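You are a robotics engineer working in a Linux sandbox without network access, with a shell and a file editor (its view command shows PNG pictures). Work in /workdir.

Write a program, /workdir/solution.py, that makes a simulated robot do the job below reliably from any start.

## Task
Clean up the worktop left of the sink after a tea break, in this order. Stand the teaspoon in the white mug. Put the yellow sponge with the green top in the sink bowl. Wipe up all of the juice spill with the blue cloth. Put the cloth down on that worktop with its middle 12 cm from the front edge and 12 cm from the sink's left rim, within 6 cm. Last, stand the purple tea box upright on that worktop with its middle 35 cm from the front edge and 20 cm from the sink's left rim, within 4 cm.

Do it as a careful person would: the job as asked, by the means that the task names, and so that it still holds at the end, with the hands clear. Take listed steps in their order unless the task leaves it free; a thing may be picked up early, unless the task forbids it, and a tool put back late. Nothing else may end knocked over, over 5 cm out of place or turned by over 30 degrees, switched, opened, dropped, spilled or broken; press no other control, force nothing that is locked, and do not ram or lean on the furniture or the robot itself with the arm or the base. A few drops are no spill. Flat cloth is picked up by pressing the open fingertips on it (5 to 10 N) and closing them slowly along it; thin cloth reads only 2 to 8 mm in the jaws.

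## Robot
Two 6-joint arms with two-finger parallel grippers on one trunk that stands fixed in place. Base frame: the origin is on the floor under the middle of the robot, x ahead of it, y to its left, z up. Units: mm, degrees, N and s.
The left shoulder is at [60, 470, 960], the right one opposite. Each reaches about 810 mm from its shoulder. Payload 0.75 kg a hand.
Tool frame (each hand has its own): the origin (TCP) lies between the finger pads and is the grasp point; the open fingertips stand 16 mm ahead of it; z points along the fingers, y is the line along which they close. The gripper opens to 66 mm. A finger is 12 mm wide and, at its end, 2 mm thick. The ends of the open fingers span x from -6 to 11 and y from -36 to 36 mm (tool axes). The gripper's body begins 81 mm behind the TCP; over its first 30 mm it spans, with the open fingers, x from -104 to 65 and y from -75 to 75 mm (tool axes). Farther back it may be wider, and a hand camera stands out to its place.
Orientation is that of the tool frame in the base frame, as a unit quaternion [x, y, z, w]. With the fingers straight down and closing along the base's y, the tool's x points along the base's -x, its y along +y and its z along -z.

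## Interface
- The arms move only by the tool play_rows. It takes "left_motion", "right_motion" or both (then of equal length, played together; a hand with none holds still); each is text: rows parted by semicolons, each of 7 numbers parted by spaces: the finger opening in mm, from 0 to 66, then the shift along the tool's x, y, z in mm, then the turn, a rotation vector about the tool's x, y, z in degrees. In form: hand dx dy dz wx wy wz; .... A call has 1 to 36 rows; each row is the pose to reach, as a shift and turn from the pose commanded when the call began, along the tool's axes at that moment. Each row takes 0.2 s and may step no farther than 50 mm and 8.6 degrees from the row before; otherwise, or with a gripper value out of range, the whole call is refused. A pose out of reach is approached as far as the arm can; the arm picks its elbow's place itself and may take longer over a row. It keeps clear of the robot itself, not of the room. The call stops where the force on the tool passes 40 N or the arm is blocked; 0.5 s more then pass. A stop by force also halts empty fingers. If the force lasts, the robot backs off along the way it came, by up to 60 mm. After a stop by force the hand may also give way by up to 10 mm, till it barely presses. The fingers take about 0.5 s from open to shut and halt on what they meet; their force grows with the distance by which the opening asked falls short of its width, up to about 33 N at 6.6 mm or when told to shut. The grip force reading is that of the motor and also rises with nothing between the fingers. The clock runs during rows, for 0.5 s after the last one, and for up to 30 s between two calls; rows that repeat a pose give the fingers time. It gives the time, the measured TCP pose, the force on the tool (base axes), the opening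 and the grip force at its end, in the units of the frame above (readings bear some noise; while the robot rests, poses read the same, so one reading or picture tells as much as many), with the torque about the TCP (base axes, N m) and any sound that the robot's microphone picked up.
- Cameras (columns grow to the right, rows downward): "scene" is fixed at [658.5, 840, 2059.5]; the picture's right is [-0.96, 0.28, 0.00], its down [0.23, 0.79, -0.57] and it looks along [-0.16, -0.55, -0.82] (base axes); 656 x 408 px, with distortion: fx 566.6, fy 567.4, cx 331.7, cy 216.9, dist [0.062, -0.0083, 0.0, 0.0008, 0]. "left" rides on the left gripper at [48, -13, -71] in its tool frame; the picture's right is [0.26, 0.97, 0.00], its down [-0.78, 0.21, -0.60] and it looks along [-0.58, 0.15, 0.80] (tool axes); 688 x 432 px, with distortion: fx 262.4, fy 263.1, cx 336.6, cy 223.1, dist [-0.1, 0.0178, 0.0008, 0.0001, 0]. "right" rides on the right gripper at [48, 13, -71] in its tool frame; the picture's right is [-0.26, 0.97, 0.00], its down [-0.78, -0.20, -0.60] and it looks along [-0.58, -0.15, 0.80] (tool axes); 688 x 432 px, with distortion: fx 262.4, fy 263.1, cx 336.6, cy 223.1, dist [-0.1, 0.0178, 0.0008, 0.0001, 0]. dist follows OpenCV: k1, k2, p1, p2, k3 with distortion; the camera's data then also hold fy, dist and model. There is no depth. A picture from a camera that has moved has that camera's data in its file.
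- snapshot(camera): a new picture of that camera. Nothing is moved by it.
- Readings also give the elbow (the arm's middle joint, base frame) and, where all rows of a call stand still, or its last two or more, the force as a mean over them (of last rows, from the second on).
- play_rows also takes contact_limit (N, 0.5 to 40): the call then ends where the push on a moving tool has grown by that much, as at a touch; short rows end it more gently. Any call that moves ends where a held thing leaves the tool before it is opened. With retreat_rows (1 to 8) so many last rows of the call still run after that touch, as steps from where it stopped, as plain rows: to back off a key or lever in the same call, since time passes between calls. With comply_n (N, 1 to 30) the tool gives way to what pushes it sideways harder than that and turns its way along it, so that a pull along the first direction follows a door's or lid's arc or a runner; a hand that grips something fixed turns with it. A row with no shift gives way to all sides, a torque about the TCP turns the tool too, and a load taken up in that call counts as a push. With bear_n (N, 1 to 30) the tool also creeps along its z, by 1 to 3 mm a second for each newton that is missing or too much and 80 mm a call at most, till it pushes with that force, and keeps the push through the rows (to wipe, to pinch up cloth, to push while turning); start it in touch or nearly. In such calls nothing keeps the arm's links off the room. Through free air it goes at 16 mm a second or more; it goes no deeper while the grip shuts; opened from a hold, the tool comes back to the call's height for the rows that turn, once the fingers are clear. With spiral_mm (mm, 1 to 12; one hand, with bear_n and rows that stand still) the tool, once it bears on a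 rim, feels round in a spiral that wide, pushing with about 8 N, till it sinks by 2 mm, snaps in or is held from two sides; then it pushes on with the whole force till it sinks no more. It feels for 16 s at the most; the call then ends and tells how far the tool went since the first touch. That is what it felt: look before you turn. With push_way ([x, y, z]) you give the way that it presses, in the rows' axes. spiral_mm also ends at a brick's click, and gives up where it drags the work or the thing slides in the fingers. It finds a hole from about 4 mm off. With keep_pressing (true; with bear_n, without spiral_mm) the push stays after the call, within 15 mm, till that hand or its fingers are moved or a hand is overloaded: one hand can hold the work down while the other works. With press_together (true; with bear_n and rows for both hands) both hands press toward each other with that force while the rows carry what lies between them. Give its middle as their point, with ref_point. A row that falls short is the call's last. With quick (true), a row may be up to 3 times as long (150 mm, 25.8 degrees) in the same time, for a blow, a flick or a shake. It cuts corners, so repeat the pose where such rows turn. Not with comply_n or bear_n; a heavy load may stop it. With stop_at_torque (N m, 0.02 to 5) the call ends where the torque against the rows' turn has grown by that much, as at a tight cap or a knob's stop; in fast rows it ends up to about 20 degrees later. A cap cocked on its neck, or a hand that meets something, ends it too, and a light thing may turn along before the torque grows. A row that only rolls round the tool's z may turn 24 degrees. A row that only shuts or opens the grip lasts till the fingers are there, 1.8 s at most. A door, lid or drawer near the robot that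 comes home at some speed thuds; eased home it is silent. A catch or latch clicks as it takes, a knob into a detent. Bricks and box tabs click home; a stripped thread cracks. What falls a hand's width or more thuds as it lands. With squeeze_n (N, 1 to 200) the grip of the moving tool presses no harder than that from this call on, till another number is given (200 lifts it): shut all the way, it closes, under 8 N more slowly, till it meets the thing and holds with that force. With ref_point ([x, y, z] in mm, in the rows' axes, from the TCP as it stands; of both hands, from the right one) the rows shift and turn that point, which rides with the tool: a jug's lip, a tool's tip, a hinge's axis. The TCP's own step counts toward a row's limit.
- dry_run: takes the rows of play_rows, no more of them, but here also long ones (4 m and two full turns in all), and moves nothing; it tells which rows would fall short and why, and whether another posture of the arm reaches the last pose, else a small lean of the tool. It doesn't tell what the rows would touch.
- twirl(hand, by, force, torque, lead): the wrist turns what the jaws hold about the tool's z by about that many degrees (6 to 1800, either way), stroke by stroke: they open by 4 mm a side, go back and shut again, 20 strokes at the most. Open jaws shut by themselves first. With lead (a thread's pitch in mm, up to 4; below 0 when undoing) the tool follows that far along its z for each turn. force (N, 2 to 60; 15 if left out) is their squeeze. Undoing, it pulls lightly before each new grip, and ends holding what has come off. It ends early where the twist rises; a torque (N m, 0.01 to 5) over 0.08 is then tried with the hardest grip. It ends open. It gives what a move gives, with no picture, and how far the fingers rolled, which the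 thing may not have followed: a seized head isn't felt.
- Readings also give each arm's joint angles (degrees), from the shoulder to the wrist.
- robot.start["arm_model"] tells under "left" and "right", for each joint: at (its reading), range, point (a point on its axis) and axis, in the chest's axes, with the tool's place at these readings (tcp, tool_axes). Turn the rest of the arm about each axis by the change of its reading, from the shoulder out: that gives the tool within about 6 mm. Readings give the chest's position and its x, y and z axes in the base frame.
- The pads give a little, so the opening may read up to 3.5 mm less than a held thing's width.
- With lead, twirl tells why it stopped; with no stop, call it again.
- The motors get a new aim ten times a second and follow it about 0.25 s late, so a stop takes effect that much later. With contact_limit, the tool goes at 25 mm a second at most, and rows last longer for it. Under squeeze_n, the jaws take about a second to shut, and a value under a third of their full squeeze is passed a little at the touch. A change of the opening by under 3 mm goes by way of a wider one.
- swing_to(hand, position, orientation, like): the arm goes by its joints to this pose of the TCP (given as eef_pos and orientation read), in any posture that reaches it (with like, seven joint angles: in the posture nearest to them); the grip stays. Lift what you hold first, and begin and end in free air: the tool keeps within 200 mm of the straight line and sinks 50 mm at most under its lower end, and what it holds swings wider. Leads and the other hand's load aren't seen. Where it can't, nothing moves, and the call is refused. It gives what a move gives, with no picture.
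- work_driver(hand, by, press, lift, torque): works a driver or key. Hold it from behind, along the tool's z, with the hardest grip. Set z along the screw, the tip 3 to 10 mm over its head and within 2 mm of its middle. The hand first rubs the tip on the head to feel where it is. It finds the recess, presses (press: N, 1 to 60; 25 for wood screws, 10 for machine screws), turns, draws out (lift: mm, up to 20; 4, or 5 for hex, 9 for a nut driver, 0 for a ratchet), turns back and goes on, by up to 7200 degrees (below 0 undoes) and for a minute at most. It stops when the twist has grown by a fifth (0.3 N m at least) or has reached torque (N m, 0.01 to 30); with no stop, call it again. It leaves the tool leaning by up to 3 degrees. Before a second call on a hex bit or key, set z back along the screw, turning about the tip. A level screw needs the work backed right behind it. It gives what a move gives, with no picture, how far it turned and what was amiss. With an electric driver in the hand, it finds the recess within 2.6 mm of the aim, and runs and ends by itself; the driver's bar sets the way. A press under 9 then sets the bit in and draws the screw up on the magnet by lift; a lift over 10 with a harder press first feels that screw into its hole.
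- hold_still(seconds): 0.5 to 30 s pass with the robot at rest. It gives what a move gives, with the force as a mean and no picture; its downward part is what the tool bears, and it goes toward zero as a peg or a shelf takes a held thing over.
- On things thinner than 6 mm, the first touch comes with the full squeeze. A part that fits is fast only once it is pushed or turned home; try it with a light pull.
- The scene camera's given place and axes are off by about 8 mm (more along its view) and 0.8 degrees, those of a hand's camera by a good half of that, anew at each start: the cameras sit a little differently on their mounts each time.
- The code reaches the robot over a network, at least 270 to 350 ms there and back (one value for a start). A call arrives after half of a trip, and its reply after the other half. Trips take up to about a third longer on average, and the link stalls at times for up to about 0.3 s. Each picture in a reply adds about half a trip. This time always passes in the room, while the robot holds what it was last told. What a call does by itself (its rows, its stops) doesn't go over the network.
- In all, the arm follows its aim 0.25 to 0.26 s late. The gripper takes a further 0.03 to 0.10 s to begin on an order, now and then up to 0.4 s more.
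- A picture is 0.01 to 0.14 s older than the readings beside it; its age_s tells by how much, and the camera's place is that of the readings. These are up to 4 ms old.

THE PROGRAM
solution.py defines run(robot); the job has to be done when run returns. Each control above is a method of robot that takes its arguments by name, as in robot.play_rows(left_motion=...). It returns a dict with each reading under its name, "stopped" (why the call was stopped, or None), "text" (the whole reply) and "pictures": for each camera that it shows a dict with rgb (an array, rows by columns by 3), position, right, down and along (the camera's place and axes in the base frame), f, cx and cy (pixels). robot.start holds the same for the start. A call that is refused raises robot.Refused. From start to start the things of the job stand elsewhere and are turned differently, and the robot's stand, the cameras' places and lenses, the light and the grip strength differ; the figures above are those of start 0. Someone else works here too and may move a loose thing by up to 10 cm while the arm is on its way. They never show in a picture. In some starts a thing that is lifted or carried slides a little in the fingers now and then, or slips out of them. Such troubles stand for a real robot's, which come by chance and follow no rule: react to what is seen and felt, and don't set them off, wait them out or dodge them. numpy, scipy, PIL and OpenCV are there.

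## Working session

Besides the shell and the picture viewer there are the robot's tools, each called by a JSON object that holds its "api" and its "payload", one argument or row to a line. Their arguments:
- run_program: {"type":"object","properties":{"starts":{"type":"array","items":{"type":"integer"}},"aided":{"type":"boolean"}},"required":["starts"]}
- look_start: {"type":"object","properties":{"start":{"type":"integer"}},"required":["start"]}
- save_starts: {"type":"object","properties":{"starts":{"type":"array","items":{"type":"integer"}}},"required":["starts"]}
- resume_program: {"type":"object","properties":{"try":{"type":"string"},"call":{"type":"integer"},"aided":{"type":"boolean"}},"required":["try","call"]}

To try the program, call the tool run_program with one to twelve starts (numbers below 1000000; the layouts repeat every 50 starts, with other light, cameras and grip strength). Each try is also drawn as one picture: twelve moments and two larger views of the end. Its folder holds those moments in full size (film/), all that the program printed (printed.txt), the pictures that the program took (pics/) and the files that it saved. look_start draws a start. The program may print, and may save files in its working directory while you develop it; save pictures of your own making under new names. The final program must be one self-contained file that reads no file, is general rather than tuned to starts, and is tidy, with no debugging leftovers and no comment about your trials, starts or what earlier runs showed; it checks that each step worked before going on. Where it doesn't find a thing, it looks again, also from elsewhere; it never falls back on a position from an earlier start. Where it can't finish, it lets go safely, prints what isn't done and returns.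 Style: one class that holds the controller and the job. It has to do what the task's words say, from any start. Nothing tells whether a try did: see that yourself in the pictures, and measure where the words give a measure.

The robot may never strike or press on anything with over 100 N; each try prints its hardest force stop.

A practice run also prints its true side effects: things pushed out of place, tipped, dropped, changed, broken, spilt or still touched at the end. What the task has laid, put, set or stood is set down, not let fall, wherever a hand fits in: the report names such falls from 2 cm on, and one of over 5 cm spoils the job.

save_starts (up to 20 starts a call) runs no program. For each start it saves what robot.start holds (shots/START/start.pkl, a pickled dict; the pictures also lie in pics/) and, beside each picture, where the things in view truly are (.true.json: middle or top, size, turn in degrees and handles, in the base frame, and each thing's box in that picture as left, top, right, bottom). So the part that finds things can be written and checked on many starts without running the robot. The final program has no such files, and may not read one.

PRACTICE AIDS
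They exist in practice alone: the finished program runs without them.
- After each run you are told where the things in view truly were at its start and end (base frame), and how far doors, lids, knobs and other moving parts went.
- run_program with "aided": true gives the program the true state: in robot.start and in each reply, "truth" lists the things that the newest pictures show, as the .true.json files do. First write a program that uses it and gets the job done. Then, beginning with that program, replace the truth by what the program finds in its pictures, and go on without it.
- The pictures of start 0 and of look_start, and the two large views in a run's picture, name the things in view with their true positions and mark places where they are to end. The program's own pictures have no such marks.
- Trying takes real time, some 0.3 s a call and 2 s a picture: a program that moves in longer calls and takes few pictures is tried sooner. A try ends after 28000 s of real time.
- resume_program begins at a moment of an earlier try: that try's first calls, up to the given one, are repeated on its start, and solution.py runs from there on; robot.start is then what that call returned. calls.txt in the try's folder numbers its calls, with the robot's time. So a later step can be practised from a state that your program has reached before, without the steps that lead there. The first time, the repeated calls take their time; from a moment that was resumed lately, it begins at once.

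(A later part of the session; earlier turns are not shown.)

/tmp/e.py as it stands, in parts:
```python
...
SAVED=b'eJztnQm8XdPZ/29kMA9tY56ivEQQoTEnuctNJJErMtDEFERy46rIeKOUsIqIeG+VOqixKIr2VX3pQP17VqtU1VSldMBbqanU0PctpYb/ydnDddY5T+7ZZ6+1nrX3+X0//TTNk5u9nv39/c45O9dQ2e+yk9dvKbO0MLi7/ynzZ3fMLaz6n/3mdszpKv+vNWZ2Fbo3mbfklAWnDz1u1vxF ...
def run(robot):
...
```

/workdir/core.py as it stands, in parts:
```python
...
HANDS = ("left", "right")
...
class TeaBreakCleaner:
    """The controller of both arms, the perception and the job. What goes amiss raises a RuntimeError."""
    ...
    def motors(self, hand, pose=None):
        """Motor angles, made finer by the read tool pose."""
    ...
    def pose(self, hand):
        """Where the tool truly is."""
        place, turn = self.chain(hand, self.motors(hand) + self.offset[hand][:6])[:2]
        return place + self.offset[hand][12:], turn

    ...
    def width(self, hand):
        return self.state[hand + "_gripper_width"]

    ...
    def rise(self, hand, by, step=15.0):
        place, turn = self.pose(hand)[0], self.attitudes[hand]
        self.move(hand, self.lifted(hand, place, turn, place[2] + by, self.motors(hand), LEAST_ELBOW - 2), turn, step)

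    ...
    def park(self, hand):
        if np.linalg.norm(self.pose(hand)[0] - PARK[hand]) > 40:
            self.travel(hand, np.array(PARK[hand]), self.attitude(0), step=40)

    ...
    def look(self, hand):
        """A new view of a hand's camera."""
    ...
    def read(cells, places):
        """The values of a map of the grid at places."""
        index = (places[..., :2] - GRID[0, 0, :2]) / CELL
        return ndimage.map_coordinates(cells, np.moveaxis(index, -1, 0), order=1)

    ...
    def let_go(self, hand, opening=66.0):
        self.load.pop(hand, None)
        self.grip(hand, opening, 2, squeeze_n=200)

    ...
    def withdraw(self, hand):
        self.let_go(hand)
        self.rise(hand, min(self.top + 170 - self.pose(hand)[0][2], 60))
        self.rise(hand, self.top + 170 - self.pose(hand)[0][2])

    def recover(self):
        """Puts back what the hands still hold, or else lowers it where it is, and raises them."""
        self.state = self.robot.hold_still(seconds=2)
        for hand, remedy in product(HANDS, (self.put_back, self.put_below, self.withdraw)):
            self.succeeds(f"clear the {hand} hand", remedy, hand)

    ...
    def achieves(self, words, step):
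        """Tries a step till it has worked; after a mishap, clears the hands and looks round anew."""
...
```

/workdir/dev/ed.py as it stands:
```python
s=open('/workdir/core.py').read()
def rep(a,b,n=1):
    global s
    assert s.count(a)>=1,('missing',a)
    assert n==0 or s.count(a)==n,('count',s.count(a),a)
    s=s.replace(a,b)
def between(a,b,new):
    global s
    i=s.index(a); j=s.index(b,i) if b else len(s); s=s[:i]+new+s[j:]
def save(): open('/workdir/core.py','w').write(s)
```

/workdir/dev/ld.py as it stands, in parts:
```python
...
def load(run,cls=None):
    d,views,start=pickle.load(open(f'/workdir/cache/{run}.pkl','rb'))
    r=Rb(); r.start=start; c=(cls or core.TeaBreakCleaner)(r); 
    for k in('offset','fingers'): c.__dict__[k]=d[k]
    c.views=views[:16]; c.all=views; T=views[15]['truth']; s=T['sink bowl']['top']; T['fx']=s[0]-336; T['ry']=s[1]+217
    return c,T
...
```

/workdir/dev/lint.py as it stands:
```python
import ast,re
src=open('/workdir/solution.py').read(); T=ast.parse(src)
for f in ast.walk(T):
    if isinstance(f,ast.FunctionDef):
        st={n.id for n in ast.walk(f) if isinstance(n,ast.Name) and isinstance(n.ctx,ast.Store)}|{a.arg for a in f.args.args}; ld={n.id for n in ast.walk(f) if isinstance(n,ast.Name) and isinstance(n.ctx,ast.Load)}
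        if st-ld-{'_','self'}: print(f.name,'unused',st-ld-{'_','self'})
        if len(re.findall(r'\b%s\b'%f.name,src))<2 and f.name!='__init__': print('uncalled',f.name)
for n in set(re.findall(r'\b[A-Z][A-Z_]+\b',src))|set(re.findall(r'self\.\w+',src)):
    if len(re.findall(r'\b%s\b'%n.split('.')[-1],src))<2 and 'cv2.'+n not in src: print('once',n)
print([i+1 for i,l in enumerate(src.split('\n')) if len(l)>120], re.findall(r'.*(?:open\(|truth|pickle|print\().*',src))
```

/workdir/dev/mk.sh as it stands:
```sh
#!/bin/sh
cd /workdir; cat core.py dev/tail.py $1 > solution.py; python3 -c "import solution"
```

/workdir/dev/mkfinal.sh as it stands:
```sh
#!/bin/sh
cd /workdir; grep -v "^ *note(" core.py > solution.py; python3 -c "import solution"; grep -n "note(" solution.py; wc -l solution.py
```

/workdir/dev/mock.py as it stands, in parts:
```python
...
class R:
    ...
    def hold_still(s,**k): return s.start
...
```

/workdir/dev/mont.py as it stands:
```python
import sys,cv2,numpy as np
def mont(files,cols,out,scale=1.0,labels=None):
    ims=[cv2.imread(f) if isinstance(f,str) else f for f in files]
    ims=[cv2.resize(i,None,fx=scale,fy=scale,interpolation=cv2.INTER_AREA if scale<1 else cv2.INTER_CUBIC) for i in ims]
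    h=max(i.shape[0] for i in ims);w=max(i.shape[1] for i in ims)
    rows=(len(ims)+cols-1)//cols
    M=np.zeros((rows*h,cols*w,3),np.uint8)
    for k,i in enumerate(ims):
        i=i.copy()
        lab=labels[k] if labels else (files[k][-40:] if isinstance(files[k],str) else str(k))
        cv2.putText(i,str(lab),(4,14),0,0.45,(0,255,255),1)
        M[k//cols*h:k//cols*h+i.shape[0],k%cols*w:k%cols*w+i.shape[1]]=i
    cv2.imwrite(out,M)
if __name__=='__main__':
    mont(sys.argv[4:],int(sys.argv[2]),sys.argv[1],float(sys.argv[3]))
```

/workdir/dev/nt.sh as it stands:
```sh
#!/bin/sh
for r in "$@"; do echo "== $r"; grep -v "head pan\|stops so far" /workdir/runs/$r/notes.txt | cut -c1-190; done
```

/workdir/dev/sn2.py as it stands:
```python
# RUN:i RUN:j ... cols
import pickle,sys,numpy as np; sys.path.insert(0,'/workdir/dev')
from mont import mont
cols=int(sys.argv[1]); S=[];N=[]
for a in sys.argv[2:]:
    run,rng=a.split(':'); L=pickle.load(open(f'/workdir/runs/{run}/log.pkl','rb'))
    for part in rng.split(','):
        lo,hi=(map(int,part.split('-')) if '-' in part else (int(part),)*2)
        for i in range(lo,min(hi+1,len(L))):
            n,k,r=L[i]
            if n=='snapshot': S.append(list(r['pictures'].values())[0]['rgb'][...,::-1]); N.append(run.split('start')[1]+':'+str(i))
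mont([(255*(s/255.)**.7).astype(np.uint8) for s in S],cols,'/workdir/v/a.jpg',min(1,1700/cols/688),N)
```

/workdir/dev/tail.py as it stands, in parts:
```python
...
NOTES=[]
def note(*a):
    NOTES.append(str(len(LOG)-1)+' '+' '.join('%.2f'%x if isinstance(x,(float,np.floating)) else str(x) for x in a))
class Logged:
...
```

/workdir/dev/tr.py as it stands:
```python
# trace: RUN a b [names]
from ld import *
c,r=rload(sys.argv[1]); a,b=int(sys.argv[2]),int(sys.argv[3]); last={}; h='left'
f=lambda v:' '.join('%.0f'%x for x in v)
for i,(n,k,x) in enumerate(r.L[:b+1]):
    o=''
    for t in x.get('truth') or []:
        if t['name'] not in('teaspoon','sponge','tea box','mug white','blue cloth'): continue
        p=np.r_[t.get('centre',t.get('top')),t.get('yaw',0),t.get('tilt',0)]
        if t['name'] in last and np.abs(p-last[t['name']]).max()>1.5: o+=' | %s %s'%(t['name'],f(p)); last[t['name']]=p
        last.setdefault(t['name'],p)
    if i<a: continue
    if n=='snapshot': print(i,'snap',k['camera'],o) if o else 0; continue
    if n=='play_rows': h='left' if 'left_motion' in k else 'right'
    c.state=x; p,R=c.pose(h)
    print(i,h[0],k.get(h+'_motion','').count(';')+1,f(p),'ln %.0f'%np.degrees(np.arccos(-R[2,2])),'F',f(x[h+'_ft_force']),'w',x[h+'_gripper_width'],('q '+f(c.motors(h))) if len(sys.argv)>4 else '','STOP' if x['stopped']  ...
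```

```bash
cd /workdir; sed -n 272,303p runs/034_start47/calls.txt | tr '\n' ';'; P=runs/034_start47; python3 - <<'E'
import cv2,sys; sys.path.insert(0,'dev')
from mont import mont
import numpy as np
P='runs/034_start47/'
g=lambda im:(255*(im/255.)**.7).astype(np.uint8)
a=cv2.resize(cv2.imread(P+'film/07_550s.png')[140:356,150:494],None,fx=2,fy=2,interpolation=cv2.INTER_CUBIC)
mont([g(a)]+[g(cv2.imread(P+'pics/'+n+'.png')) for n in('316_left','351_right','353_right','361_left','363_left')],2,'v/a.jpg',1,['film550','316','351','353','361','363'])
E
cd dev; python3 tr.py 033_start69 276 292; sh nt.sh 027_start200 | grep "tea box"; python3 tr.py 027_start200 195 215
```

```text
272 502.5 s play_rows;273 504.0 s play_rows;274 504.3 s snapshot;275 505.7 s play_rows;276 507.0 s play_rows;277 508.2 s play_rows;278 509.4 s play_rows;279 510.7 s play_rows;280 511.9 s play_rows;281 513.1 s play_rows;282 514.4 s play_rows;283 515.6 s play_rows;284 516.8 s play_rows;285 518.0 s play_rows;286 519.3 s play_rows;287 520.5 s play_rows;288 522.3 s play_rows;289 523.6 s play_rows;290 525.4 s play_rows;291 530.5 s play_rows;292 533.3 s hold_still;293 539.4 s play_rows;294 541.4 s play_rows;295 542.4 s play_rows;296 543.6 s play_rows;297 544.9 s play_rows;298 546.1 s play_rows;299 549.9 s play_rows;300 551.7 s play_rows;301 552.0 s snapshot;302 555.9 s play_rows;303 556.2 s snapshot;276 l 2 344 107 928 ln 48 F 3 -0 6 w 66.2   
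277 l 2 345 106 925 ln 48 F 2 -1 7 w 66.2   
278 l 2 344 106 921 ln 48 F -1 2 4 w 66.2   
279 l 2 344 106 918 ln 48 F -0 0 5 w 66.2   
280 l 4 344 106 918 ln 48 F -6 5 4 w 59.6   
281 l 2 344 106 918 ln 48 F -6 4 4 w 59.6   
282 l 5 344 108 947 ln 48 F 4 -1 -9 w 59.6    | tea box 349 109 900 -126 0
283 l 25 417 107 990 ln 48 F -12 7 -3 w 26.4  STOP  | tea box 360 107 889 -121 0
284 l 1 416 107 990 ln 48 F -4 2 0 w 0.1   
285 l 2 416 107 990 ln 48 F -4 3 -0 w 66.1   
286 l 3 417 106 1012 ln 48 F 2 0 -9 w 66.1   
287 l 1 417 106 1021 ln 48 F 3 -0 -8 w 66.1   
288 r 2 269 -420 1134 ln 0 F -2 -1 -3 w 66.1   
289 r 2 272 -420 1131 ln 1 F -8 -3 -9 w 66.1   
290 r 2 273 -419 1131 ln 0 F 9 2 8 w 66.1   
291 l 20 268 480 1128 ln 0 F 2 -0 -8 w 66.1   
292 r 5 311 -314 1140 ln 0 F -10 -8 -12 w 66.1   
183 tea box found [381.5 224.2 850.   95. ] closer [ 0.1  1.   0.  -2. ] 0.99 shift [ 0.7  0.2 -0.7]
197 tea box gripped [-1.4 -2.5 -0.1] 59.70
246 tea box found [411.5 223.8 850.  102. ] closer [-0.5  1.9  0.  -2. ] 0.99 shift [ 1.4 -0.1 -1.4]
261 tea box gripped [-2.   0.1  1.1] 59.90
272 set down tea box [681.3 149.4 917.6] [681.3 149.4 914.6] [681.2 148.  919.2] 59.80
195 l 2 379 223 918 ln 48 F -3 -0 3 w 65.9   
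196 l 4 379 223 918 ln 48 F -5 1 4 w 59.7    | tea box 384 227 889 94 0
197 l 2 379 223 918 ln 48 F -4 -0 4 w 59.7   
198 l 5 378 223 947 ln 48 F -2 -1 -12 w 59.7    | tea box 383 227 918 94 0
199 l 20 496 240 962 ln 47 F 16 -7 -3 w 17.9  STOP  | tea box 415 226 889 101 0
200 l 1 494 241 962 ln 47 F 15 -5 -2 w 0.0   
201 l 2 495 241 962 ln 47 F 13 -4 -4 w 65.8   
202 l 5 493 243 1024 ln 48 F -1 0 -10 w 65.8   
203 l 2 493 243 1025 ln 47 F -14 5 -4 w 65.8   
204 r 2 268 -422 1132 ln 0 F 1 0 0 w 66.0   
205 r 2 271 -422 1130 ln 0 F -8 -2 -8 w 66.0   
206 r 2 271 -422 1130 ln 0 F 8 0 5 w 66.0   
207 l 14 269 479 1128 ln 0 F 1 -1 -10 w 65.8   
208 r 5 313 -311 1141 ln 1 F -9 -6 -10 w 66.0   
210 r 14 428 -205 1089 ln 10 F -17 -9 -10 w 66.0   
212 r 13 326 -117 1130 ln 11 F 0 -2 -9 w 66.0   
214 r 9 379 -44 1094 ln 22 F 0 1 6 w 66.0   
```

View /workdir/v/a.jpg

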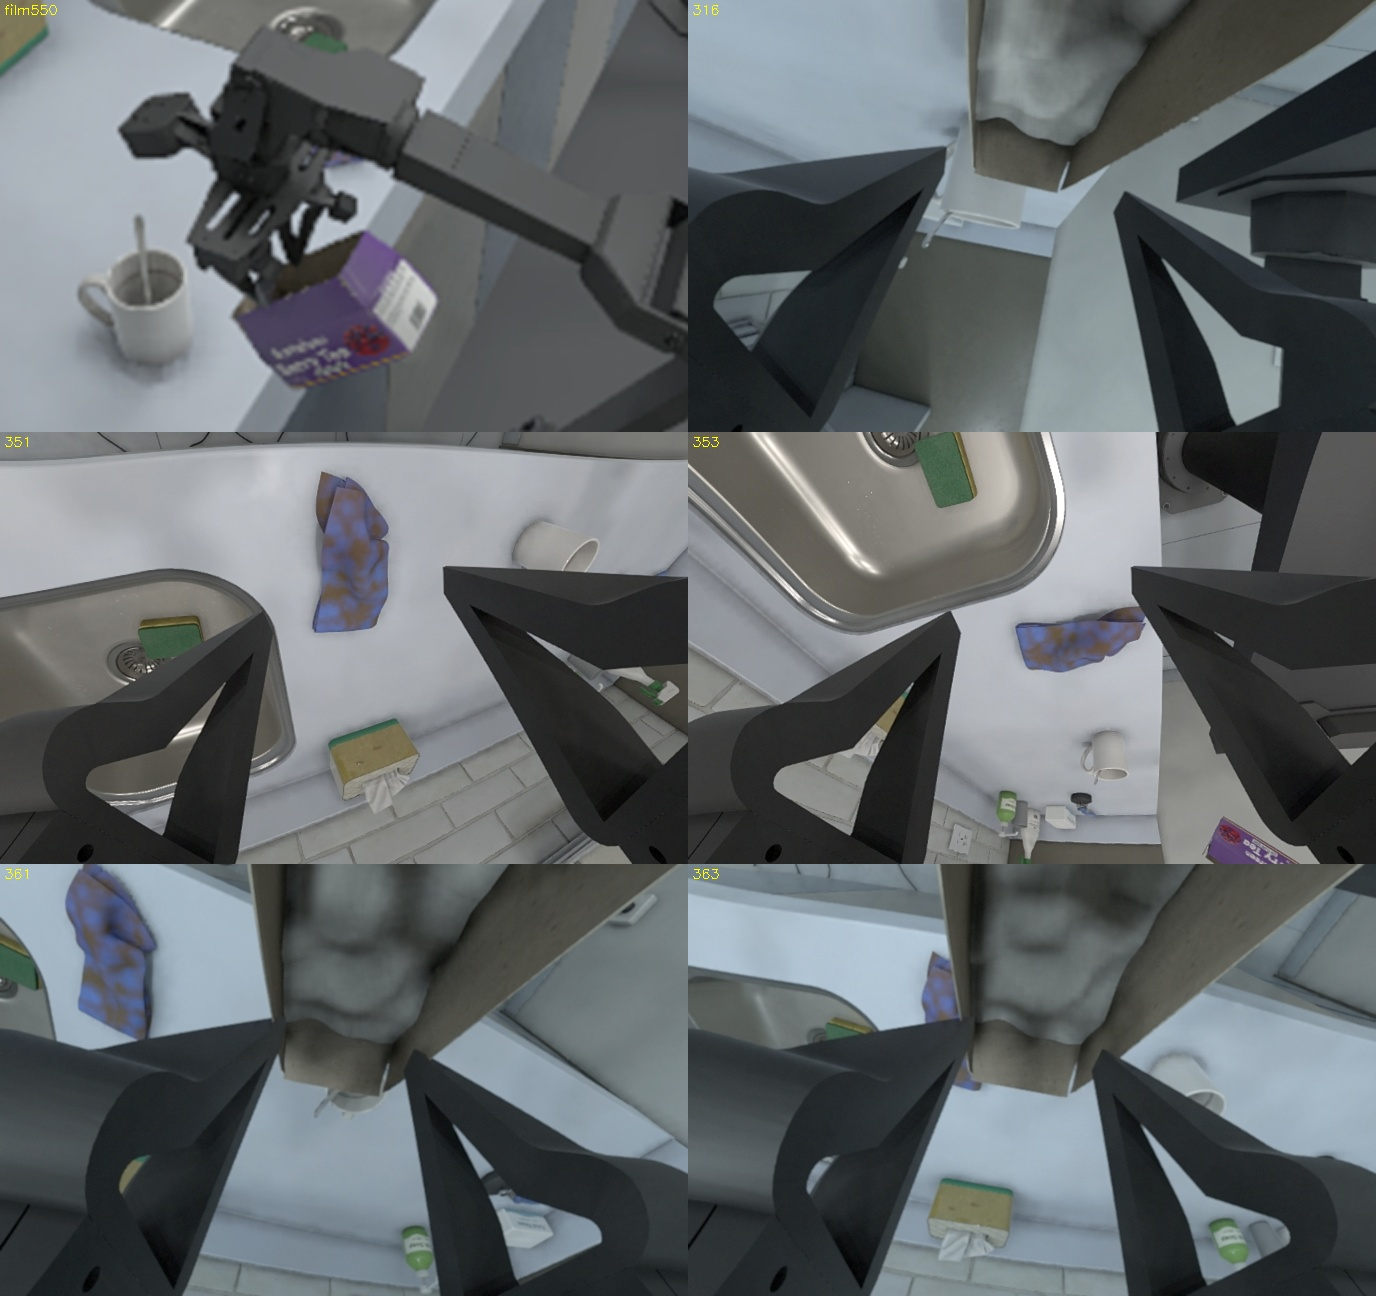

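{"api": "save_starts", "payload": {
  "starts": [47]
}}

```text
shots/47: start.pkl, pics/000_scene.true.json, pics/000_right.true.json, pics/000_left.true.json
```

```bash
cd /workdir; python3 - <<'E'
exec(open('dev/ed.py').read())
between('    def withdraw(self, hand):','    def recover(self):','''    def withdraw(self, hand):
        """Lets go and rises. Shut fingers open fully only up there, or they may wedge in the tea box's open top."""
        self.let_go(hand, 66.0 if self.width(hand) > 4 else 14.0)
        self.rise(hand, min(self.top + 170 - self.pose(hand)[0][2], 60))
        self.rise(hand, self.top + 170 - self.pose(hand)[0][2])
        self.let_go(hand)

''')
save()
E
cat > dev/res3.py <<'E'
# res3.py START : stub that builds a fresh controller from a saved start, for resume_program
import sys,base64,zlib,pickle
s=pickle.load(open(f'/workdir/shots/{sys.argv[1]}/start.pkl','rb')); s.pop('truth',None)
for p in s['pictures'].values(): p['rgb']=None
print("import base64,zlib\nSAVED=%r"%base64.b64encode(zlib.compress(pickle.dumps(s))))
print('''def run(robot):
    r=Logged(robot); r.start=pickle.loads(zlib.decompress(base64.b64decode(SAVED))); c=TeaBreakCleaner(r)
    c.state=r.hold_still(seconds=0.5)
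    for h in HANDS: c.aim[h]=c.motors(h); c.way[h]=np.zeros(6); c.attitudes[h]=c.pose(h)[1]; c.opening[h]=66 if c.state[h+'_gripper_width']>62 else 0
    try: experiment(c,r)
    except Exception: note(traceback.format_exc()); print('CRASH',traceback.format_exc()[-300:])
    finally:
        pickle.dump(r.log,open('log.pkl','wb')); open('notes.txt','w').write('\\n'.join(NOTES)+'\\n')
        pickle.dump({k:v for k,v in c.__dict__.items() if k not in('robot','views','state') and not callable(v)},open('ctl.pkl','wb'))''')
E
ls shots/47; python3 dev/res3.py 47 > /tmp/e.py; cat >> /tmp/e.py <<'E'
def experiment(c,r):
    c.look('left'); c.recover(); c.look('left'); c.wanted=['tea box','mug']
    print(c.achieves('box',c.stand_box)); c.park('left')
E
sh dev/mk.sh /tmp/e.py
```

```text
pics
start.pkl
```

{"api": "resume_program", "payload": {
  "try": "034_start47",
  "call": 291,
  "aided": true
}}

```text
start 47: the program ran to its end; ended at 780 s after 148 calls; force stops 0; side effects: none; picture: runs/036_start47/film.png
truly, at the start (base frame, mm): teaspoon middle [565.0, 184.0, 857.0], turned 18.0 degrees; sponge middle [406.0, 25.0, 866.0]; sink bowl top [676.0, -267.0, 712.0], turned -90.0 degrees; blue cloth middle [394.0, -153.0, 856.0], its own corners [[345.0, -40.0, 851.0], [347.0, -58.0, 860.0], [361.0, -43.0, 857.0], [359.0, -48.0, 855.0]], 27% lying open; left worktop top [688.0, 580.0, 850.0], turned -90.0 degrees; tea box middle [407.0, 234.0, 889.0], turned -103.0 degrees; mug middle [481.0, 412.0, 897.0], turned 16.0 degrees
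truly, at the end (base frame, mm): teaspoon middle [477.0, 393.0, 919.0], turned 123.0 degrees; sponge middle [601.0, -217.0, 725.0]; sink bowl top [676.0, -267.0, 712.0], turned -90.0 degrees; blue cloth middle [469.0, 60.0, 864.0], its own corners [[357.0, 24.0, 851.0], [369.0, 33.0, 872.0], [362.0, 49.0, 858.0], [365.0, 42.0, 859.0]], 21% lying open; left worktop top [688.0, 580.0, 850.0], turned -90.0 degrees; tea box middle [682.0, 154.0, 889.0], turned 153.0 degrees; mug middle [481.0, 412.0, 897.0], turned 16.0 degrees
truly, parts that move: tap lever turns from 0 (shut) to 24 (open) degrees: -0 at the start, -0 to -0 on the way, -0 at the end; left sink cupboard door turns from 0 (shut) to 105 (open) degrees: 0 at the start, 0 to 0 on the way, 0 at the end; tap spout turns from 0 (shut) to 100 (open) degrees: 0 at the start, 0 to 0 on the way, 0 at the end
box: the left arm was stopped: stopped in row 4 (left hand): the held thing left the tool; the commanded pose is now the measured one
True
```

```bash
cd /workdir/dev; sh nt.sh 036_start47 | cut -c1-150; python3 tr.py 036_start47 1 14;  python3 tr.py 036_start47 50 148 | grep -A2 -B1 "STOP"; python3 sn2.py 2 036_start47:1-13
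```

```text
== 036_start47
52 tea box found [626.4 167.4 850.  162.5] closer [ 0.5  1.4  0.  -4. ] 0.99 shift [-0.1  1.5  0.1]
66 tea box gripped [-3.6 -1.5 -2.1] 59.60
67 release 0.48 [688.3 148.7 921.1] [0. 0. 3.]
68 t 645.10 ['stopped in row 4 (left hand): the held thing left the tool; the commanded pose is now the measured one']
117 tea box found [630.7 164.9 850.  162.5] closer [-0.6  1.3  0.  -3.5] 0.99 shift [ 0.7  1.1 -0.6]
132 tea box gripped [-4.2 -0.5 -1.7] 62.10
133 release 5.52 [689.5 149.  921.1] [0. 0. 3.]
142 set down tea box [689.5 149.  921.1] [690.9 150.8 922. ] 59.40
147 box at [693.2 151.5 850.  154.5] [687.8 149.8 850. ]
1 l 1 636 163 943 ln 48 F 13 -8 -4 w 0.3   
3 l 1 636 163 943 ln 48 F 12 -7 -4 w 0.3   
4 l 2 635 163 943 ln 48 F 18 -13 -3 w 14.1   
5 l 6 633 162 1012 ln 48 F 1 2 -9 w 14.1   
6 l 1 633 162 1022 ln 48 F 1 0 -9 w 14.1   
7 l 2 633 162 1023 ln 48 F 6 -2 -5 w 66.2   
8 r 2 267 -417 1132 ln 0 F -0 0 0 w 65.8   
9 r 1 267 -417 1132 ln 0 F 0 1 0 w 65.8   
10 r 1 267 -417 1132 ln 1 F 0 1 2 w 65.8   
11 r 2 267 -417 1132 ln 0 F -1 2 2 w 65.8   
13 l 15 269 473 1128 ln 3 F 9 -0 5 w 66.2   
14 r 5 314 -322 1140 ln 2 F -8 -6 -8 w 65.8   
67 l 5 625 167 948 ln 47 F 2 -2 -2 w 59.6    | tea box 621 168 890 163 1
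68 l 5 641 162 939 ln 47 F 21 -12 -2 w 36.4  STOP 
69 l 1 640 162 938 ln 47 F 12 -7 -4 w 0.1   
70 l 2 639 162 938 ln 47 F 6 -3 -6 w 14.0   
```

View /workdir/v/a.jpg

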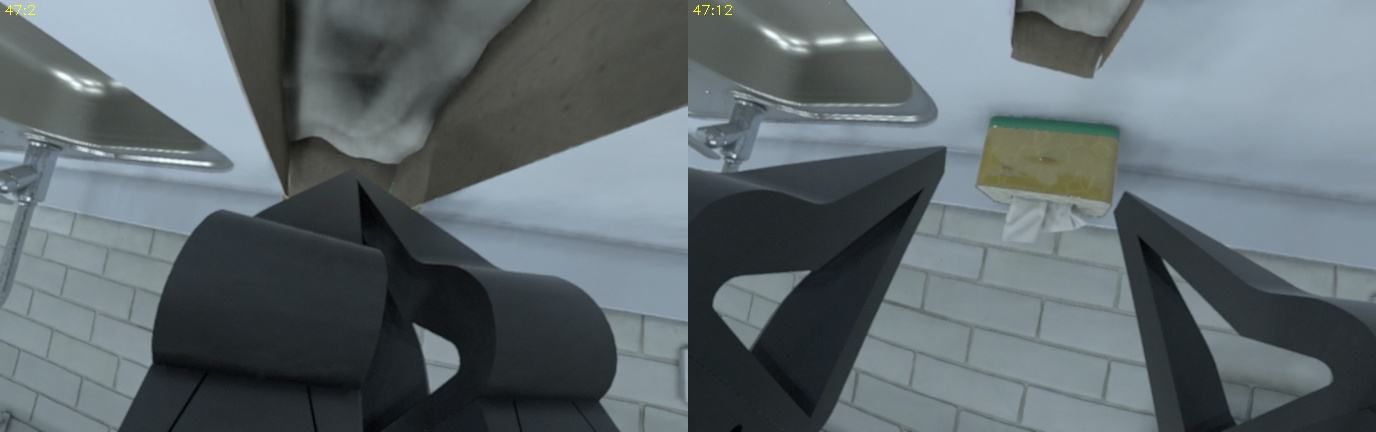

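```bash
cd /workdir; cp core.py dev/core_v10.py; sh dev/mkfinal.sh; python3 dev/lint.py; cp solution.py dev/final_v10.py; diff dev/final_v9.py solution.py
```

```text
1375 solution.py
once ZY
[] ['            print(f"{words}: {error}")', '        print("Not done: " + "; ".join(words for words, _ in steps) if steps else "The job is done.")']
1132c1132,1133
<         self.let_go(hand)
---
>         """Lets go and rises. Shut fingers open fully only up there, or they may wedge in the tea box's open top."""
>         self.let_go(hand, 66.0 if self.width(hand) > 4 else 14.0)
1134a1136
>         self.let_go(hand)
```

{"api": "run_program", "payload": {
  "starts": [447,449,400,401,402,403,404,405,406,407,408,409]
}}

```text
start 447: the program ran to its end; ended at 441 s after 236 calls; force stops 0; side effects: none; picture: runs/037_start447/film.png
truly, at the start (base frame, mm): teaspoon middle [565.0, 184.0, 857.0], turned 18.0 degrees; sponge middle [406.0, 25.0, 866.0]; sink bowl top [675.0, -267.0, 712.0], turned -90.0 degrees; blue cloth middle [394.0, -153.0, 856.0], its own corners [[345.0, -40.0, 851.0], [347.0, -58.0, 860.0], [361.0, -43.0, 857.0], [359.0, -48.0, 855.0]], 27% lying open; left worktop top [688.0, 580.0, 850.0], turned -90.0 degrees; tea box middle [407.0, 234.0, 889.0], turned -103.0 degrees; mug middle [481.0, 412.0, 897.0], turned 16.0 degrees
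truly, at the end (base frame, mm): teaspoon middle [478.0, 396.0, 919.0], turned 143.0 degrees; sponge middle [600.0, -208.0, 726.0]; sink bowl top [675.0, -267.0, 712.0], turned -90.0 degrees; blue cloth middle [464.0, 66.0, 866.0], its own corners [[357.0, 18.0, 853.0], [367.0, 34.0, 887.0], [356.0, 46.0, 864.0], [362.0, 35.0, 867.0]], 20% lying open; left worktop top [688.0, 580.0, 850.0], turned -90.0 degrees; tea box middle [682.0, 147.0, 889.0], turned 151.0 degrees; mug middle [481.0, 412.0, 897.0], turned 16.0 degrees
truly, parts that move: tap lever turns from 0 (shut) to 24 (open) degrees: -0 at the start, -0 to -0 on the way, -0 at the end; tap spout turns from 0 (shut) to 100 (open) degrees: 0 at the start, 0 to 0 on the way, 0 at the end
The job is done.

start 449: the program ran to its end; ended at 394 s after 214 calls; force stops 0; side effects: none; picture: runs/037_start449/film.png
truly, at the start (base frame, mm): teaspoon middle [518.0, 209.0, 857.0], turned 153.0 degrees; mug white top [569.0, 412.0, 857.0], turned 62.0 degrees; sponge middle [350.0, 50.0, 866.0]; sink bowl top [626.0, -267.0, 712.0], turned -90.0 degrees; blue cloth middle [344.0, -153.0, 856.0], its own corners [[295.0, -40.0, 851.0], [297.0, -58.0, 860.0], [311.0, -43.0, 857.0], [309.0, -48.0, 855.0]], 27% lying open; left worktop top [638.0, 580.0, 850.0], turned -90.0 degrees; tea box middle [352.0, 233.0, 889.0], turned 91.0 degrees; mug middle [577.0, 428.0, 897.0], turned 62.0 degrees
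truly, at the end (base frame, mm): teaspoon middle [587.0, 412.0, 919.0], turned 176.0 degrees; mug white top [569.0, 412.0, 857.0], turned 62.0 degrees; sponge middle [553.0, -209.0, 726.0]; sink bowl top [626.0, -267.0, 712.0], turned -90.0 degrees; blue cloth middle [419.0, 55.0, 863.0], its own corners [[311.0, 8.0, 851.0], [321.0, 22.0, 862.0], [309.0, 38.0, 857.0], [313.0, 31.0, 855.0]], 22% lying open; left worktop top [638.0, 580.0, 850.0], turned -90.0 degrees; tea box middle [635.0, 151.0, 889.0], turned 149.0 degrees; mug middle [577.0, 428.0, 897.0], turned 62.0 degrees
truly, parts that move: tap spout turns from 0 (shut) to 100 (open) degrees: 0 at the start, 0 to 0 on the way, 0 at the end; tap lever turns from 0 (shut) to 24 (open) degrees: -0 at the start, -0 to -0 on the way, -0 at the end
The job is done.

start 400: the program ran to its end; ended at 430 s after 223 calls; force stops 0; side effects: none; picture: runs/037_start400/film.png
truly, at the start (base frame, mm): teaspoon middle [510.0, 293.0, 857.0], turned -106.0 degrees; mug white top [532.0, 424.0, 857.0], turned 177.0 degrees; sponge middle [367.0, 27.0, 866.0]; sink bowl top [676.0, -267.0, 712.0], turned -90.0 degrees; blue cloth middle [394.0, -153.0, 856.0], its own corners [[345.0, -40.0, 851.0], [347.0, -58.0, 860.0], [361.0, -43.0, 857.0], [359.0, -48.0, 855.0]], 27% lying open; left worktop top [688.0, 580.0, 850.0], turned -90.0 degrees; tea box middle [386.0, 227.0, 889.0], turned 94.0 degrees; mug middle [514.0, 425.0, 897.0], turned 177.0 degrees
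truly, at the end (base frame, mm): mug white top [532.0, 424.0, 857.0], turned 177.0 degrees; sponge middle [596.0, -221.0, 725.0]; sink bowl top [676.0, -267.0, 712.0], turned -90.0 degrees; blue cloth middle [462.0, 67.0, 864.0], its own corners [[348.0, 25.0, 851.0], [363.0, 36.0, 871.0], [354.0, 54.0, 858.0], [358.0, 43.0, 859.0]], 21% lying open; left worktop top [688.0, 580.0, 850.0], turned -90.0 degrees; tea box middle [684.0, 146.0, 889.0], turned 152.0 degrees; mug middle [514.0, 425.0, 897.0], turned 177.0 degrees
truly, parts that move: tap lever turns from 0 (shut) to 24 (open) degrees: -0 at the start, -0 to -0 on the way, -0 at the end; tap spout turns from 0 (shut) to 100 (open) degrees: 0 at the start, 0 to 0 on the way, 0 at the end
The job is done.

start 401: the program ran to its end; ended at 555 s after 301 calls; force stops 0; side effects: none; picture: runs/037_start401/film.png
truly, at the start (base frame, mm): teaspoon middle [491.0, 179.0, 857.0], turned -6.0 degrees; mug white top [588.0, 416.0, 857.0], turned -108.0 degrees; sponge middle [389.0, 38.0, 866.0]; sink bowl top [626.0, -267.0, 712.0], turned -90.0 degrees; blue cloth middle [344.0, -153.0, 856.0], its own corners [[295.0, -40.0, 851.0], [297.0, -58.0, 860.0], [311.0, -43.0, 857.0], [309.0, -48.0, 855.0]], 27% lying open; left worktop top [638.0, 580.0, 850.0], turned -90.0 degrees; tea box middle [321.0, 216.0, 889.0], turned 89.0 degrees; mug middle [583.0, 399.0, 897.0], turned -108.0 degrees
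truly, at the end (base frame, mm): mug white top [588.0, 416.0, 857.0], turned -108.0 degrees; sponge middle [561.0, -210.0, 742.0]; sink bowl top [626.0, -267.0, 712.0], turned -90.0 degrees; blue cloth middle [418.0, 72.0, 867.0], its own corners [[372.0, -27.0, 851.0], [360.0, -11.0, 880.0], [346.0, -8.0, 866.0], [356.0, -10.0, 867.0]], 20% lying open; tea box middle [636.0, 148.0, 889.0], turned 151.0 degrees; mug middle [583.0, 399.0, 897.0], turned -108.0 degrees
truly, parts that move: tap spout turns from 0 (shut) to 100 (open) degrees: 0 at the start, 0 to 0 on the way, 0 at the end; tap lever turns from 0 (shut) to 24 (open) degrees: -0 at the start, -0 to -0 on the way, -0 at the end; left sink cupboard door turns from 0 (shut) to 105 (open) degrees: 0 at the start, 0 to 0 on the way, 0 at the end
put the sponge in the sink: the sponge has left its place
The job is done.

start 402: the program ran to its end; ended at 413 s after 233 calls; force stops 1, the hardest at 40 N; side effects: none; picture: runs/037_start402/film.png
truly, at the start (base frame, mm): teaspoon middle [544.0, 225.0, 857.0], turned 60.0 degrees; mug white top [685.0, 361.0, 857.0], turned 76.0 degrees; sponge middle [421.0, 62.0, 866.0]; sink bowl top [675.0, -267.0, 712.0], turned -90.0 degrees; blue cloth middle [394.0, -153.0, 856.0], its own corners [[345.0, -40.0, 851.0], [347.0, -58.0, 860.0], [361.0, -43.0, 857.0], [359.0, -48.0, 855.0]], 27% lying open; left worktop top [688.0, 580.0, 850.0], turned -90.0 degrees; tea box middle [423.0, 228.0, 889.0], turned 95.0 degrees
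truly, at the end (base frame, mm): teaspoon middle [707.0, 360.0, 921.0], turned 168.0 degrees; mug white top [685.0, 361.0, 857.0], turned 76.0 degrees; sponge middle [605.0, -215.0, 725.0]; sink bowl top [675.0, -267.0, 712.0], turned -90.0 degrees; blue cloth middle [473.0, 50.0, 861.0], its own corners [[370.0, -18.0, 851.0], [382.0, -2.0, 868.0], [368.0, 6.0, 861.0], [374.0, 1.0, 859.0]], 24% lying open; left worktop top [688.0, 580.0, 850.0], turned -90.0 degrees; tea box middle [684.0, 147.0, 889.0], turned 152.0 degrees
truly, parts that move: tap lever turns from 0 (shut) to 24 (open) degrees: -0 at the start, -0 to -0 on the way, -0 at the end; tap spout turns from 0 (shut) to 100 (open) degrees: 0 at the start, 0 to 0 on the way, 0 at the end
The job is done.

start 403: the program ran to its end; ended at 390 s after 217 calls; force stops 0; side effects: none; picture: runs/037_start403/film.png
truly, at the start (base frame, mm): teaspoon middle [487.0, 178.0, 857.0], turned 80.0 degrees; mug white top [594.0, 303.0, 857.0], turned 13.0 degrees; sponge middle [391.0, 80.0, 866.0]; sink bowl top [675.0, -267.0, 712.0], turned -90.0 degrees; blue cloth middle [394.0, -153.0, 856.0], its own corners [[345.0, -40.0, 851.0], [347.0, -58.0, 860.0], [361.0, -43.0, 857.0], [359.0, -48.0, 855.0]], 27% lying open; left worktop top [688.0, 580.0, 850.0], turned -90.0 degrees; tea box middle [371.0, 229.0, 889.0], turned -93.0 degrees; mug middle [611.0, 307.0, 897.0], turned 13.0 degrees
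truly, at the end (base frame, mm): teaspoon middle [615.0, 295.0, 921.0], turned 163.0 degrees; mug white top [594.0, 303.0, 857.0], turned 13.0 degrees; sponge middle [605.0, -213.0, 725.0]; sink bowl top [675.0, -267.0, 712.0], turned -90.0 degrees; blue cloth middle [461.0, 55.0, 863.0], its own corners [[352.0, 6.0, 851.0], [365.0, 21.0, 875.0], [352.0, 34.0, 862.0], [359.0, 26.0, 861.0]], 23% lying open; tea box middle [676.0, 148.0, 889.0], turned -178.0 degrees; mug middle [611.0, 307.0, 897.0], turned 13.0 degrees
truly, parts that move: tap lever turns from 0 (shut) to 24 (open) degrees: -0 at the start, -0 to -0 on the way, -0 at the end; left sink cupboard door turns from 0 (shut) to 105 (open) degrees: 0 at the start, 0 to 0 on the way, 0 at the end; tap spout turns from 0 (shut) to 100 (open) degrees: 0 at the start, 0 to 0 on the way, 0 at the end
The job is done.

start 404: the program ran to its end; ended at 416 s after 221 calls; force stops 0; side effects: none; picture: runs/037_start404/film.png
truly, at the start (base frame, mm): teaspoon middle [490.0, 187.0, 857.0], turned 6.0 degrees; mug white top [534.0, 318.0, 857.0], turned -65.0 degrees; sponge middle [382.0, 2.0, 866.0]; sink bowl top [625.0, -317.0, 712.0], turned -90.0 degrees; blue cloth middle [344.0, -203.0, 856.0], its own corners [[295.0, -90.0, 851.0], [297.0, -108.0, 860.0], [311.0, -93.0, 857.0], [309.0, -98.0, 855.0]], 27% lying open; left worktop top [638.0, 530.0, 850.0], turned -90.0 degrees; tea box middle [327.0, 175.0, 889.0], turned -68.0 degrees; sink plug middle [590.0, 830.0, 873.0], turned -90.0 degrees; dish brush middle [595.0, 1015.0, 870.0], turned -85.0 degrees
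truly, at the end (base frame, mm): teaspoon middle [553.0, 315.0, 919.0], turned 163.0 degrees; mug white top [534.0, 318.0, 857.0], turned -65.0 degrees; sponge middle [559.0, -261.0, 742.0]; sink bowl top [625.0, -317.0, 712.0], turned -90.0 degrees; blue cloth middle [411.0, 11.0, 866.0], its own corners [[344.0, -69.0, 857.0], [339.0, -52.0, 887.0], [325.0, -51.0, 883.0], [338.0, -56.0, 876.0]], 21% lying open; left worktop top [638.0, 530.0, 850.0], turned -90.0 degrees; tea box middle [636.0, 100.0, 889.0], turned -34.0 degrees; mug middle [542.0, 302.0, 897.0], turned -65.0 degrees
truly, parts that move: tap lever turns from 0 (shut) to 24 (open) degrees: -0 at the start, -0 to -0 on the way, -0 at the end; left sink cupboard door turns from 0 (shut) to 105 (open) degrees: 0 at the start, 0 to 0 on the way, 0 at the end; tap spout turns from 0 (shut) to 100 (open) degrees: 0 at the start, 0 to 0 on the way, 0 at the end
The job is done.

start 405: the program ran to its end; ended at 405 s after 214 calls; force stops 0; side effects: none; picture: runs/037_start405/film.png
truly, at the start (base frame, mm): teaspoon middle [498.0, 224.0, 857.0], turned 158.0 degrees; mug white top [428.0, 333.0, 857.0], turned 88.0 degrees; sponge middle [352.0, -32.0, 866.0]; sink bowl top [625.0, -317.0, 712.0], turned -90.0 degrees; blue cloth middle [344.0, -203.0, 856.0], its own corners [[295.0, -90.0, 851.0], [297.0, -108.0, 860.0], [311.0, -93.0, 857.0], [309.0, -98.0, 855.0]], 27% lying open; left worktop top [638.0, 530.0, 850.0], turned -90.0 degrees; tea box middle [332.0, 153.0, 889.0], turned 111.0 degrees; mug middle [429.0, 351.0, 897.0], turned 88.0 degrees
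truly, at the end (base frame, mm): teaspoon middle [446.0, 321.0, 921.0], turned 145.0 degrees; mug white top [428.0, 333.0, 857.0], turned 88.0 degrees; sponge middle [558.0, -262.0, 725.0]; sink bowl top [625.0, -317.0, 712.0], turned -90.0 degrees; blue cloth middle [406.0, 8.0, 865.0], its own corners [[328.0, -77.0, 868.0], [323.0, -48.0, 885.0], [307.0, -41.0, 884.0], [316.0, -45.0, 882.0]], 22% lying open; left worktop top [638.0, 530.0, 850.0], turned -90.0 degrees; tea box middle [632.0, 101.0, 889.0], turned 147.0 degrees; mug middle [429.0, 351.0, 897.0], turned 88.0 degrees
truly, parts that move: tap lever turns from 0 (shut) to 24 (open) degrees: -0 at the start, -0 to -0 on the way, -0 at the end; tap spout turns from 0 (shut) to 100 (open) degrees: 0 at the start, 0 to 0 on the way, 0 at the end
The job is done.

start 406: the program ran to its end; ended at 514 s after 266 calls; force stops 0; side effects: none; picture: runs/037_start406/film.png
truly, at the start (base frame, mm): teaspoon middle [514.0, 185.0, 857.0], turned -101.0 degrees; sponge middle [326.0, 87.0, 866.0]; sink bowl top [625.0, -267.0, 712.0], turned -90.0 degrees; blue cloth middle [344.0, -153.0, 856.0], its own corners [[295.0, -40.0, 851.0], [297.0, -58.0, 860.0], [311.0, -43.0, 857.0], [309.0, -48.0, 855.0]], 27% lying open; left worktop top [638.0, 580.0, 850.0], turned -90.0 degrees; tea box middle [319.0, 216.0, 889.0], turned -78.0 degrees; mug middle [466.0, 423.0, 897.0], turned 169.0 degrees
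truly, at the end (base frame, mm): teaspoon middle [501.0, 423.0, 919.0], turned -169.0 degrees; sponge middle [552.0, -206.0, 726.0]; sink bowl top [625.0, -267.0, 712.0], turned -90.0 degrees; blue cloth middle [414.0, 69.0, 866.0], its own corners [[324.0, -9.0, 865.0], [335.0, 7.0, 888.0], [321.0, 8.0, 877.0], [327.0, 7.0, 877.0]], 20% lying open; left worktop top [638.0, 580.0, 850.0], turned -90.0 degrees; tea box middle [635.0, 150.0, 889.0], turned -29.0 degrees; mug middle [466.0, 423.0, 897.0], turned 169.0 degrees
truly, parts that move: tap spout turns from 0 (shut) to 100 (open) degrees: 0 at the start, 0 to 0 on the way, 0 at the end; tap lever turns from 0 (shut) to 24 (open) degrees: -0 at the start, -0 to -0 on the way, -0 at the end; left sink cupboard door turns from 0 (shut) to 105 (open) degrees: 0 at the start, 0 to 0 on the way, 0 at the end
put the sponge in the sink: the right arm was stopped: stopped in row 5 (right hand): the held thing left the tool; the commanded pose is now the measured one
The job is done.

start 407: the program ran to its end; ended at 393 s after 213 calls; force stops 0; side effects: none; picture: runs/037_start407/film.png
truly, at the start (base frame, mm): teaspoon middle [477.0, 83.0, 857.0], turned -113.0 degrees; mug white top [665.0, 377.0, 857.0], turned 76.0 degrees; sponge middle [379.0, 99.0, 866.0]; sink bowl top [676.0, -267.0, 712.0], turned -90.0 degrees; blue cloth middle [394.0, -153.0, 856.0], its own corners [[345.0, -40.0, 851.0], [347.0, -58.0, 860.0], [361.0, -43.0, 857.0], [359.0, -48.0, 855.0]], 27% lying open; left worktop top [688.0, 580.0, 850.0], turned -90.0 degrees; tea box middle [446.0, 201.0, 889.0], turned 0.0 degrees; mug middle [669.0, 394.0, 897.0], turned 76.0 degrees
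truly, at the end (base frame, mm): teaspoon middle [680.0, 369.0, 918.0], turned 155.0 degrees; sponge middle [629.0, -210.0, 741.0]; sink bowl top [676.0, -267.0, 712.0], turned -90.0 degrees; blue cloth middle [476.0, 43.0, 859.0], its own corners [[377.0, -32.0, 851.0], [388.0, -14.0, 861.0], [373.0, -8.0, 855.0], [381.0, -13.0, 854.0]], 26% lying open; tea box middle [683.0, 145.0, 889.0], turned -27.0 degrees
truly, parts that move: tap lever turns from 0 (shut) to 24 (open) degrees: -0 at the start, -0 to -0 on the way, -0 at the end; tap spout turns from 0 (shut) to 100 (open) degrees: 0 at the start, 0 to 0 on the way, 0 at the end
The job is done.

start 408: the program ran to its end; ended at 447 s after 246 calls; force stops 0; side effects: none; picture: runs/037_start408/film.png
truly, at the start (base frame, mm): teaspoon middle [524.0, 186.0, 857.0], turned 88.0 degrees; mug white top [621.0, 321.0, 857.0], turned 108.0 degrees; sponge middle [399.0, 96.0, 866.0]; sink bowl top [675.0, -267.0, 712.0], turned -90.0 degrees; blue cloth middle [394.0, -153.0, 856.0], its own corners [[345.0, -40.0, 851.0], [347.0, -58.0, 860.0], [361.0, -43.0, 857.0], [359.0, -48.0, 855.0]], 27% lying open; left worktop top [688.0, 580.0, 850.0], turned -90.0 degrees; tea box middle [413.0, 231.0, 889.0], turned 170.0 degrees; mug middle [616.0, 338.0, 897.0], turned 108.0 degrees
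truly, at the end (base frame, mm): teaspoon middle [639.0, 313.0, 920.0], turned 168.0 degrees; mug white top [621.0, 321.0, 857.0], turned 108.0 degrees; sponge middle [603.0, -212.0, 725.0]; sink bowl top [675.0, -267.0, 712.0], turned -90.0 degrees; blue cloth middle [456.0, 52.0, 861.0], its own corners [[334.0, 70.0, 851.0], [354.0, 72.0, 866.0], [348.0, 88.0, 860.0], [351.0, 79.0, 858.0]], 24% lying open; left worktop top [688.0, 580.0, 850.0], turned -90.0 degrees; tea box middle [683.0, 142.0, 889.0], turned 168.0 degrees; mug middle [616.0, 338.0, 897.0], turned 108.0 degrees
truly, parts that move: tap lever turns from 0 (shut) to 24 (open) degrees: -0 at the start, -0 to -0 on the way, -0 at the end; tap spout turns from 0 (shut) to 100 (open) degrees: 0 at the start, 0 to 0 on the way, 0 at the end
The job is done.

start 409: the program ran to its end; ended at 384 s after 212 calls; force stops 0; side effects: none; picture: runs/037_start409/film.png
truly, at the start (base frame, mm): teaspoon middle [484.0, 105.0, 857.0], turned -174.0 degrees; mug white top [501.0, 291.0, 857.0], turned -20.0 degrees; sponge middle [423.0, 5.0, 866.0]; sink bowl top [625.0, -317.0, 712.0], turned -90.0 degrees; blue cloth middle [344.0, -203.0, 856.0], its own corners [[295.0, -90.0, 851.0], [297.0, -108.0, 860.0], [311.0, -93.0, 857.0], [309.0, -98.0, 855.0]], 27% lying open; tea box middle [340.0, 170.0, 889.0], turned -90.0 degrees; mug middle [518.0, 285.0, 897.0], turned -20.0 degrees
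truly, at the end (base frame, mm): mug white top [501.0, 291.0, 857.0], turned -20.0 degrees; sponge middle [571.0, -265.0, 741.0]; sink bowl top [625.0, -317.0, 712.0], turned -90.0 degrees; blue cloth middle [411.0, 6.0, 865.0], its own corners [[330.0, -58.0, 852.0], [337.0, -51.0, 886.0], [324.0, -52.0, 883.0], [334.0, -55.0, 880.0]], 20% lying open; left worktop top [638.0, 530.0, 850.0], turned -90.0 degrees; tea box middle [635.0, 100.0, 889.0], turned -33.0 degrees; mug middle [518.0, 285.0, 897.0], turned -20.0 degrees
truly, parts that move: tap lever turns from 0 (shut) to 24 (open) degrees: -0 at the start, -0 to -0 on the way, -0 at the end; left sink cupboard door turns from 0 (shut) to 105 (open) degrees: 0 at the start, 0 to 0 on the way, 0 at the end; tap spout turns from 0 (shut) to 100 (open) degrees: 0 at the start, 0 to 0 on the way, 0 at the end
The job is done.
```

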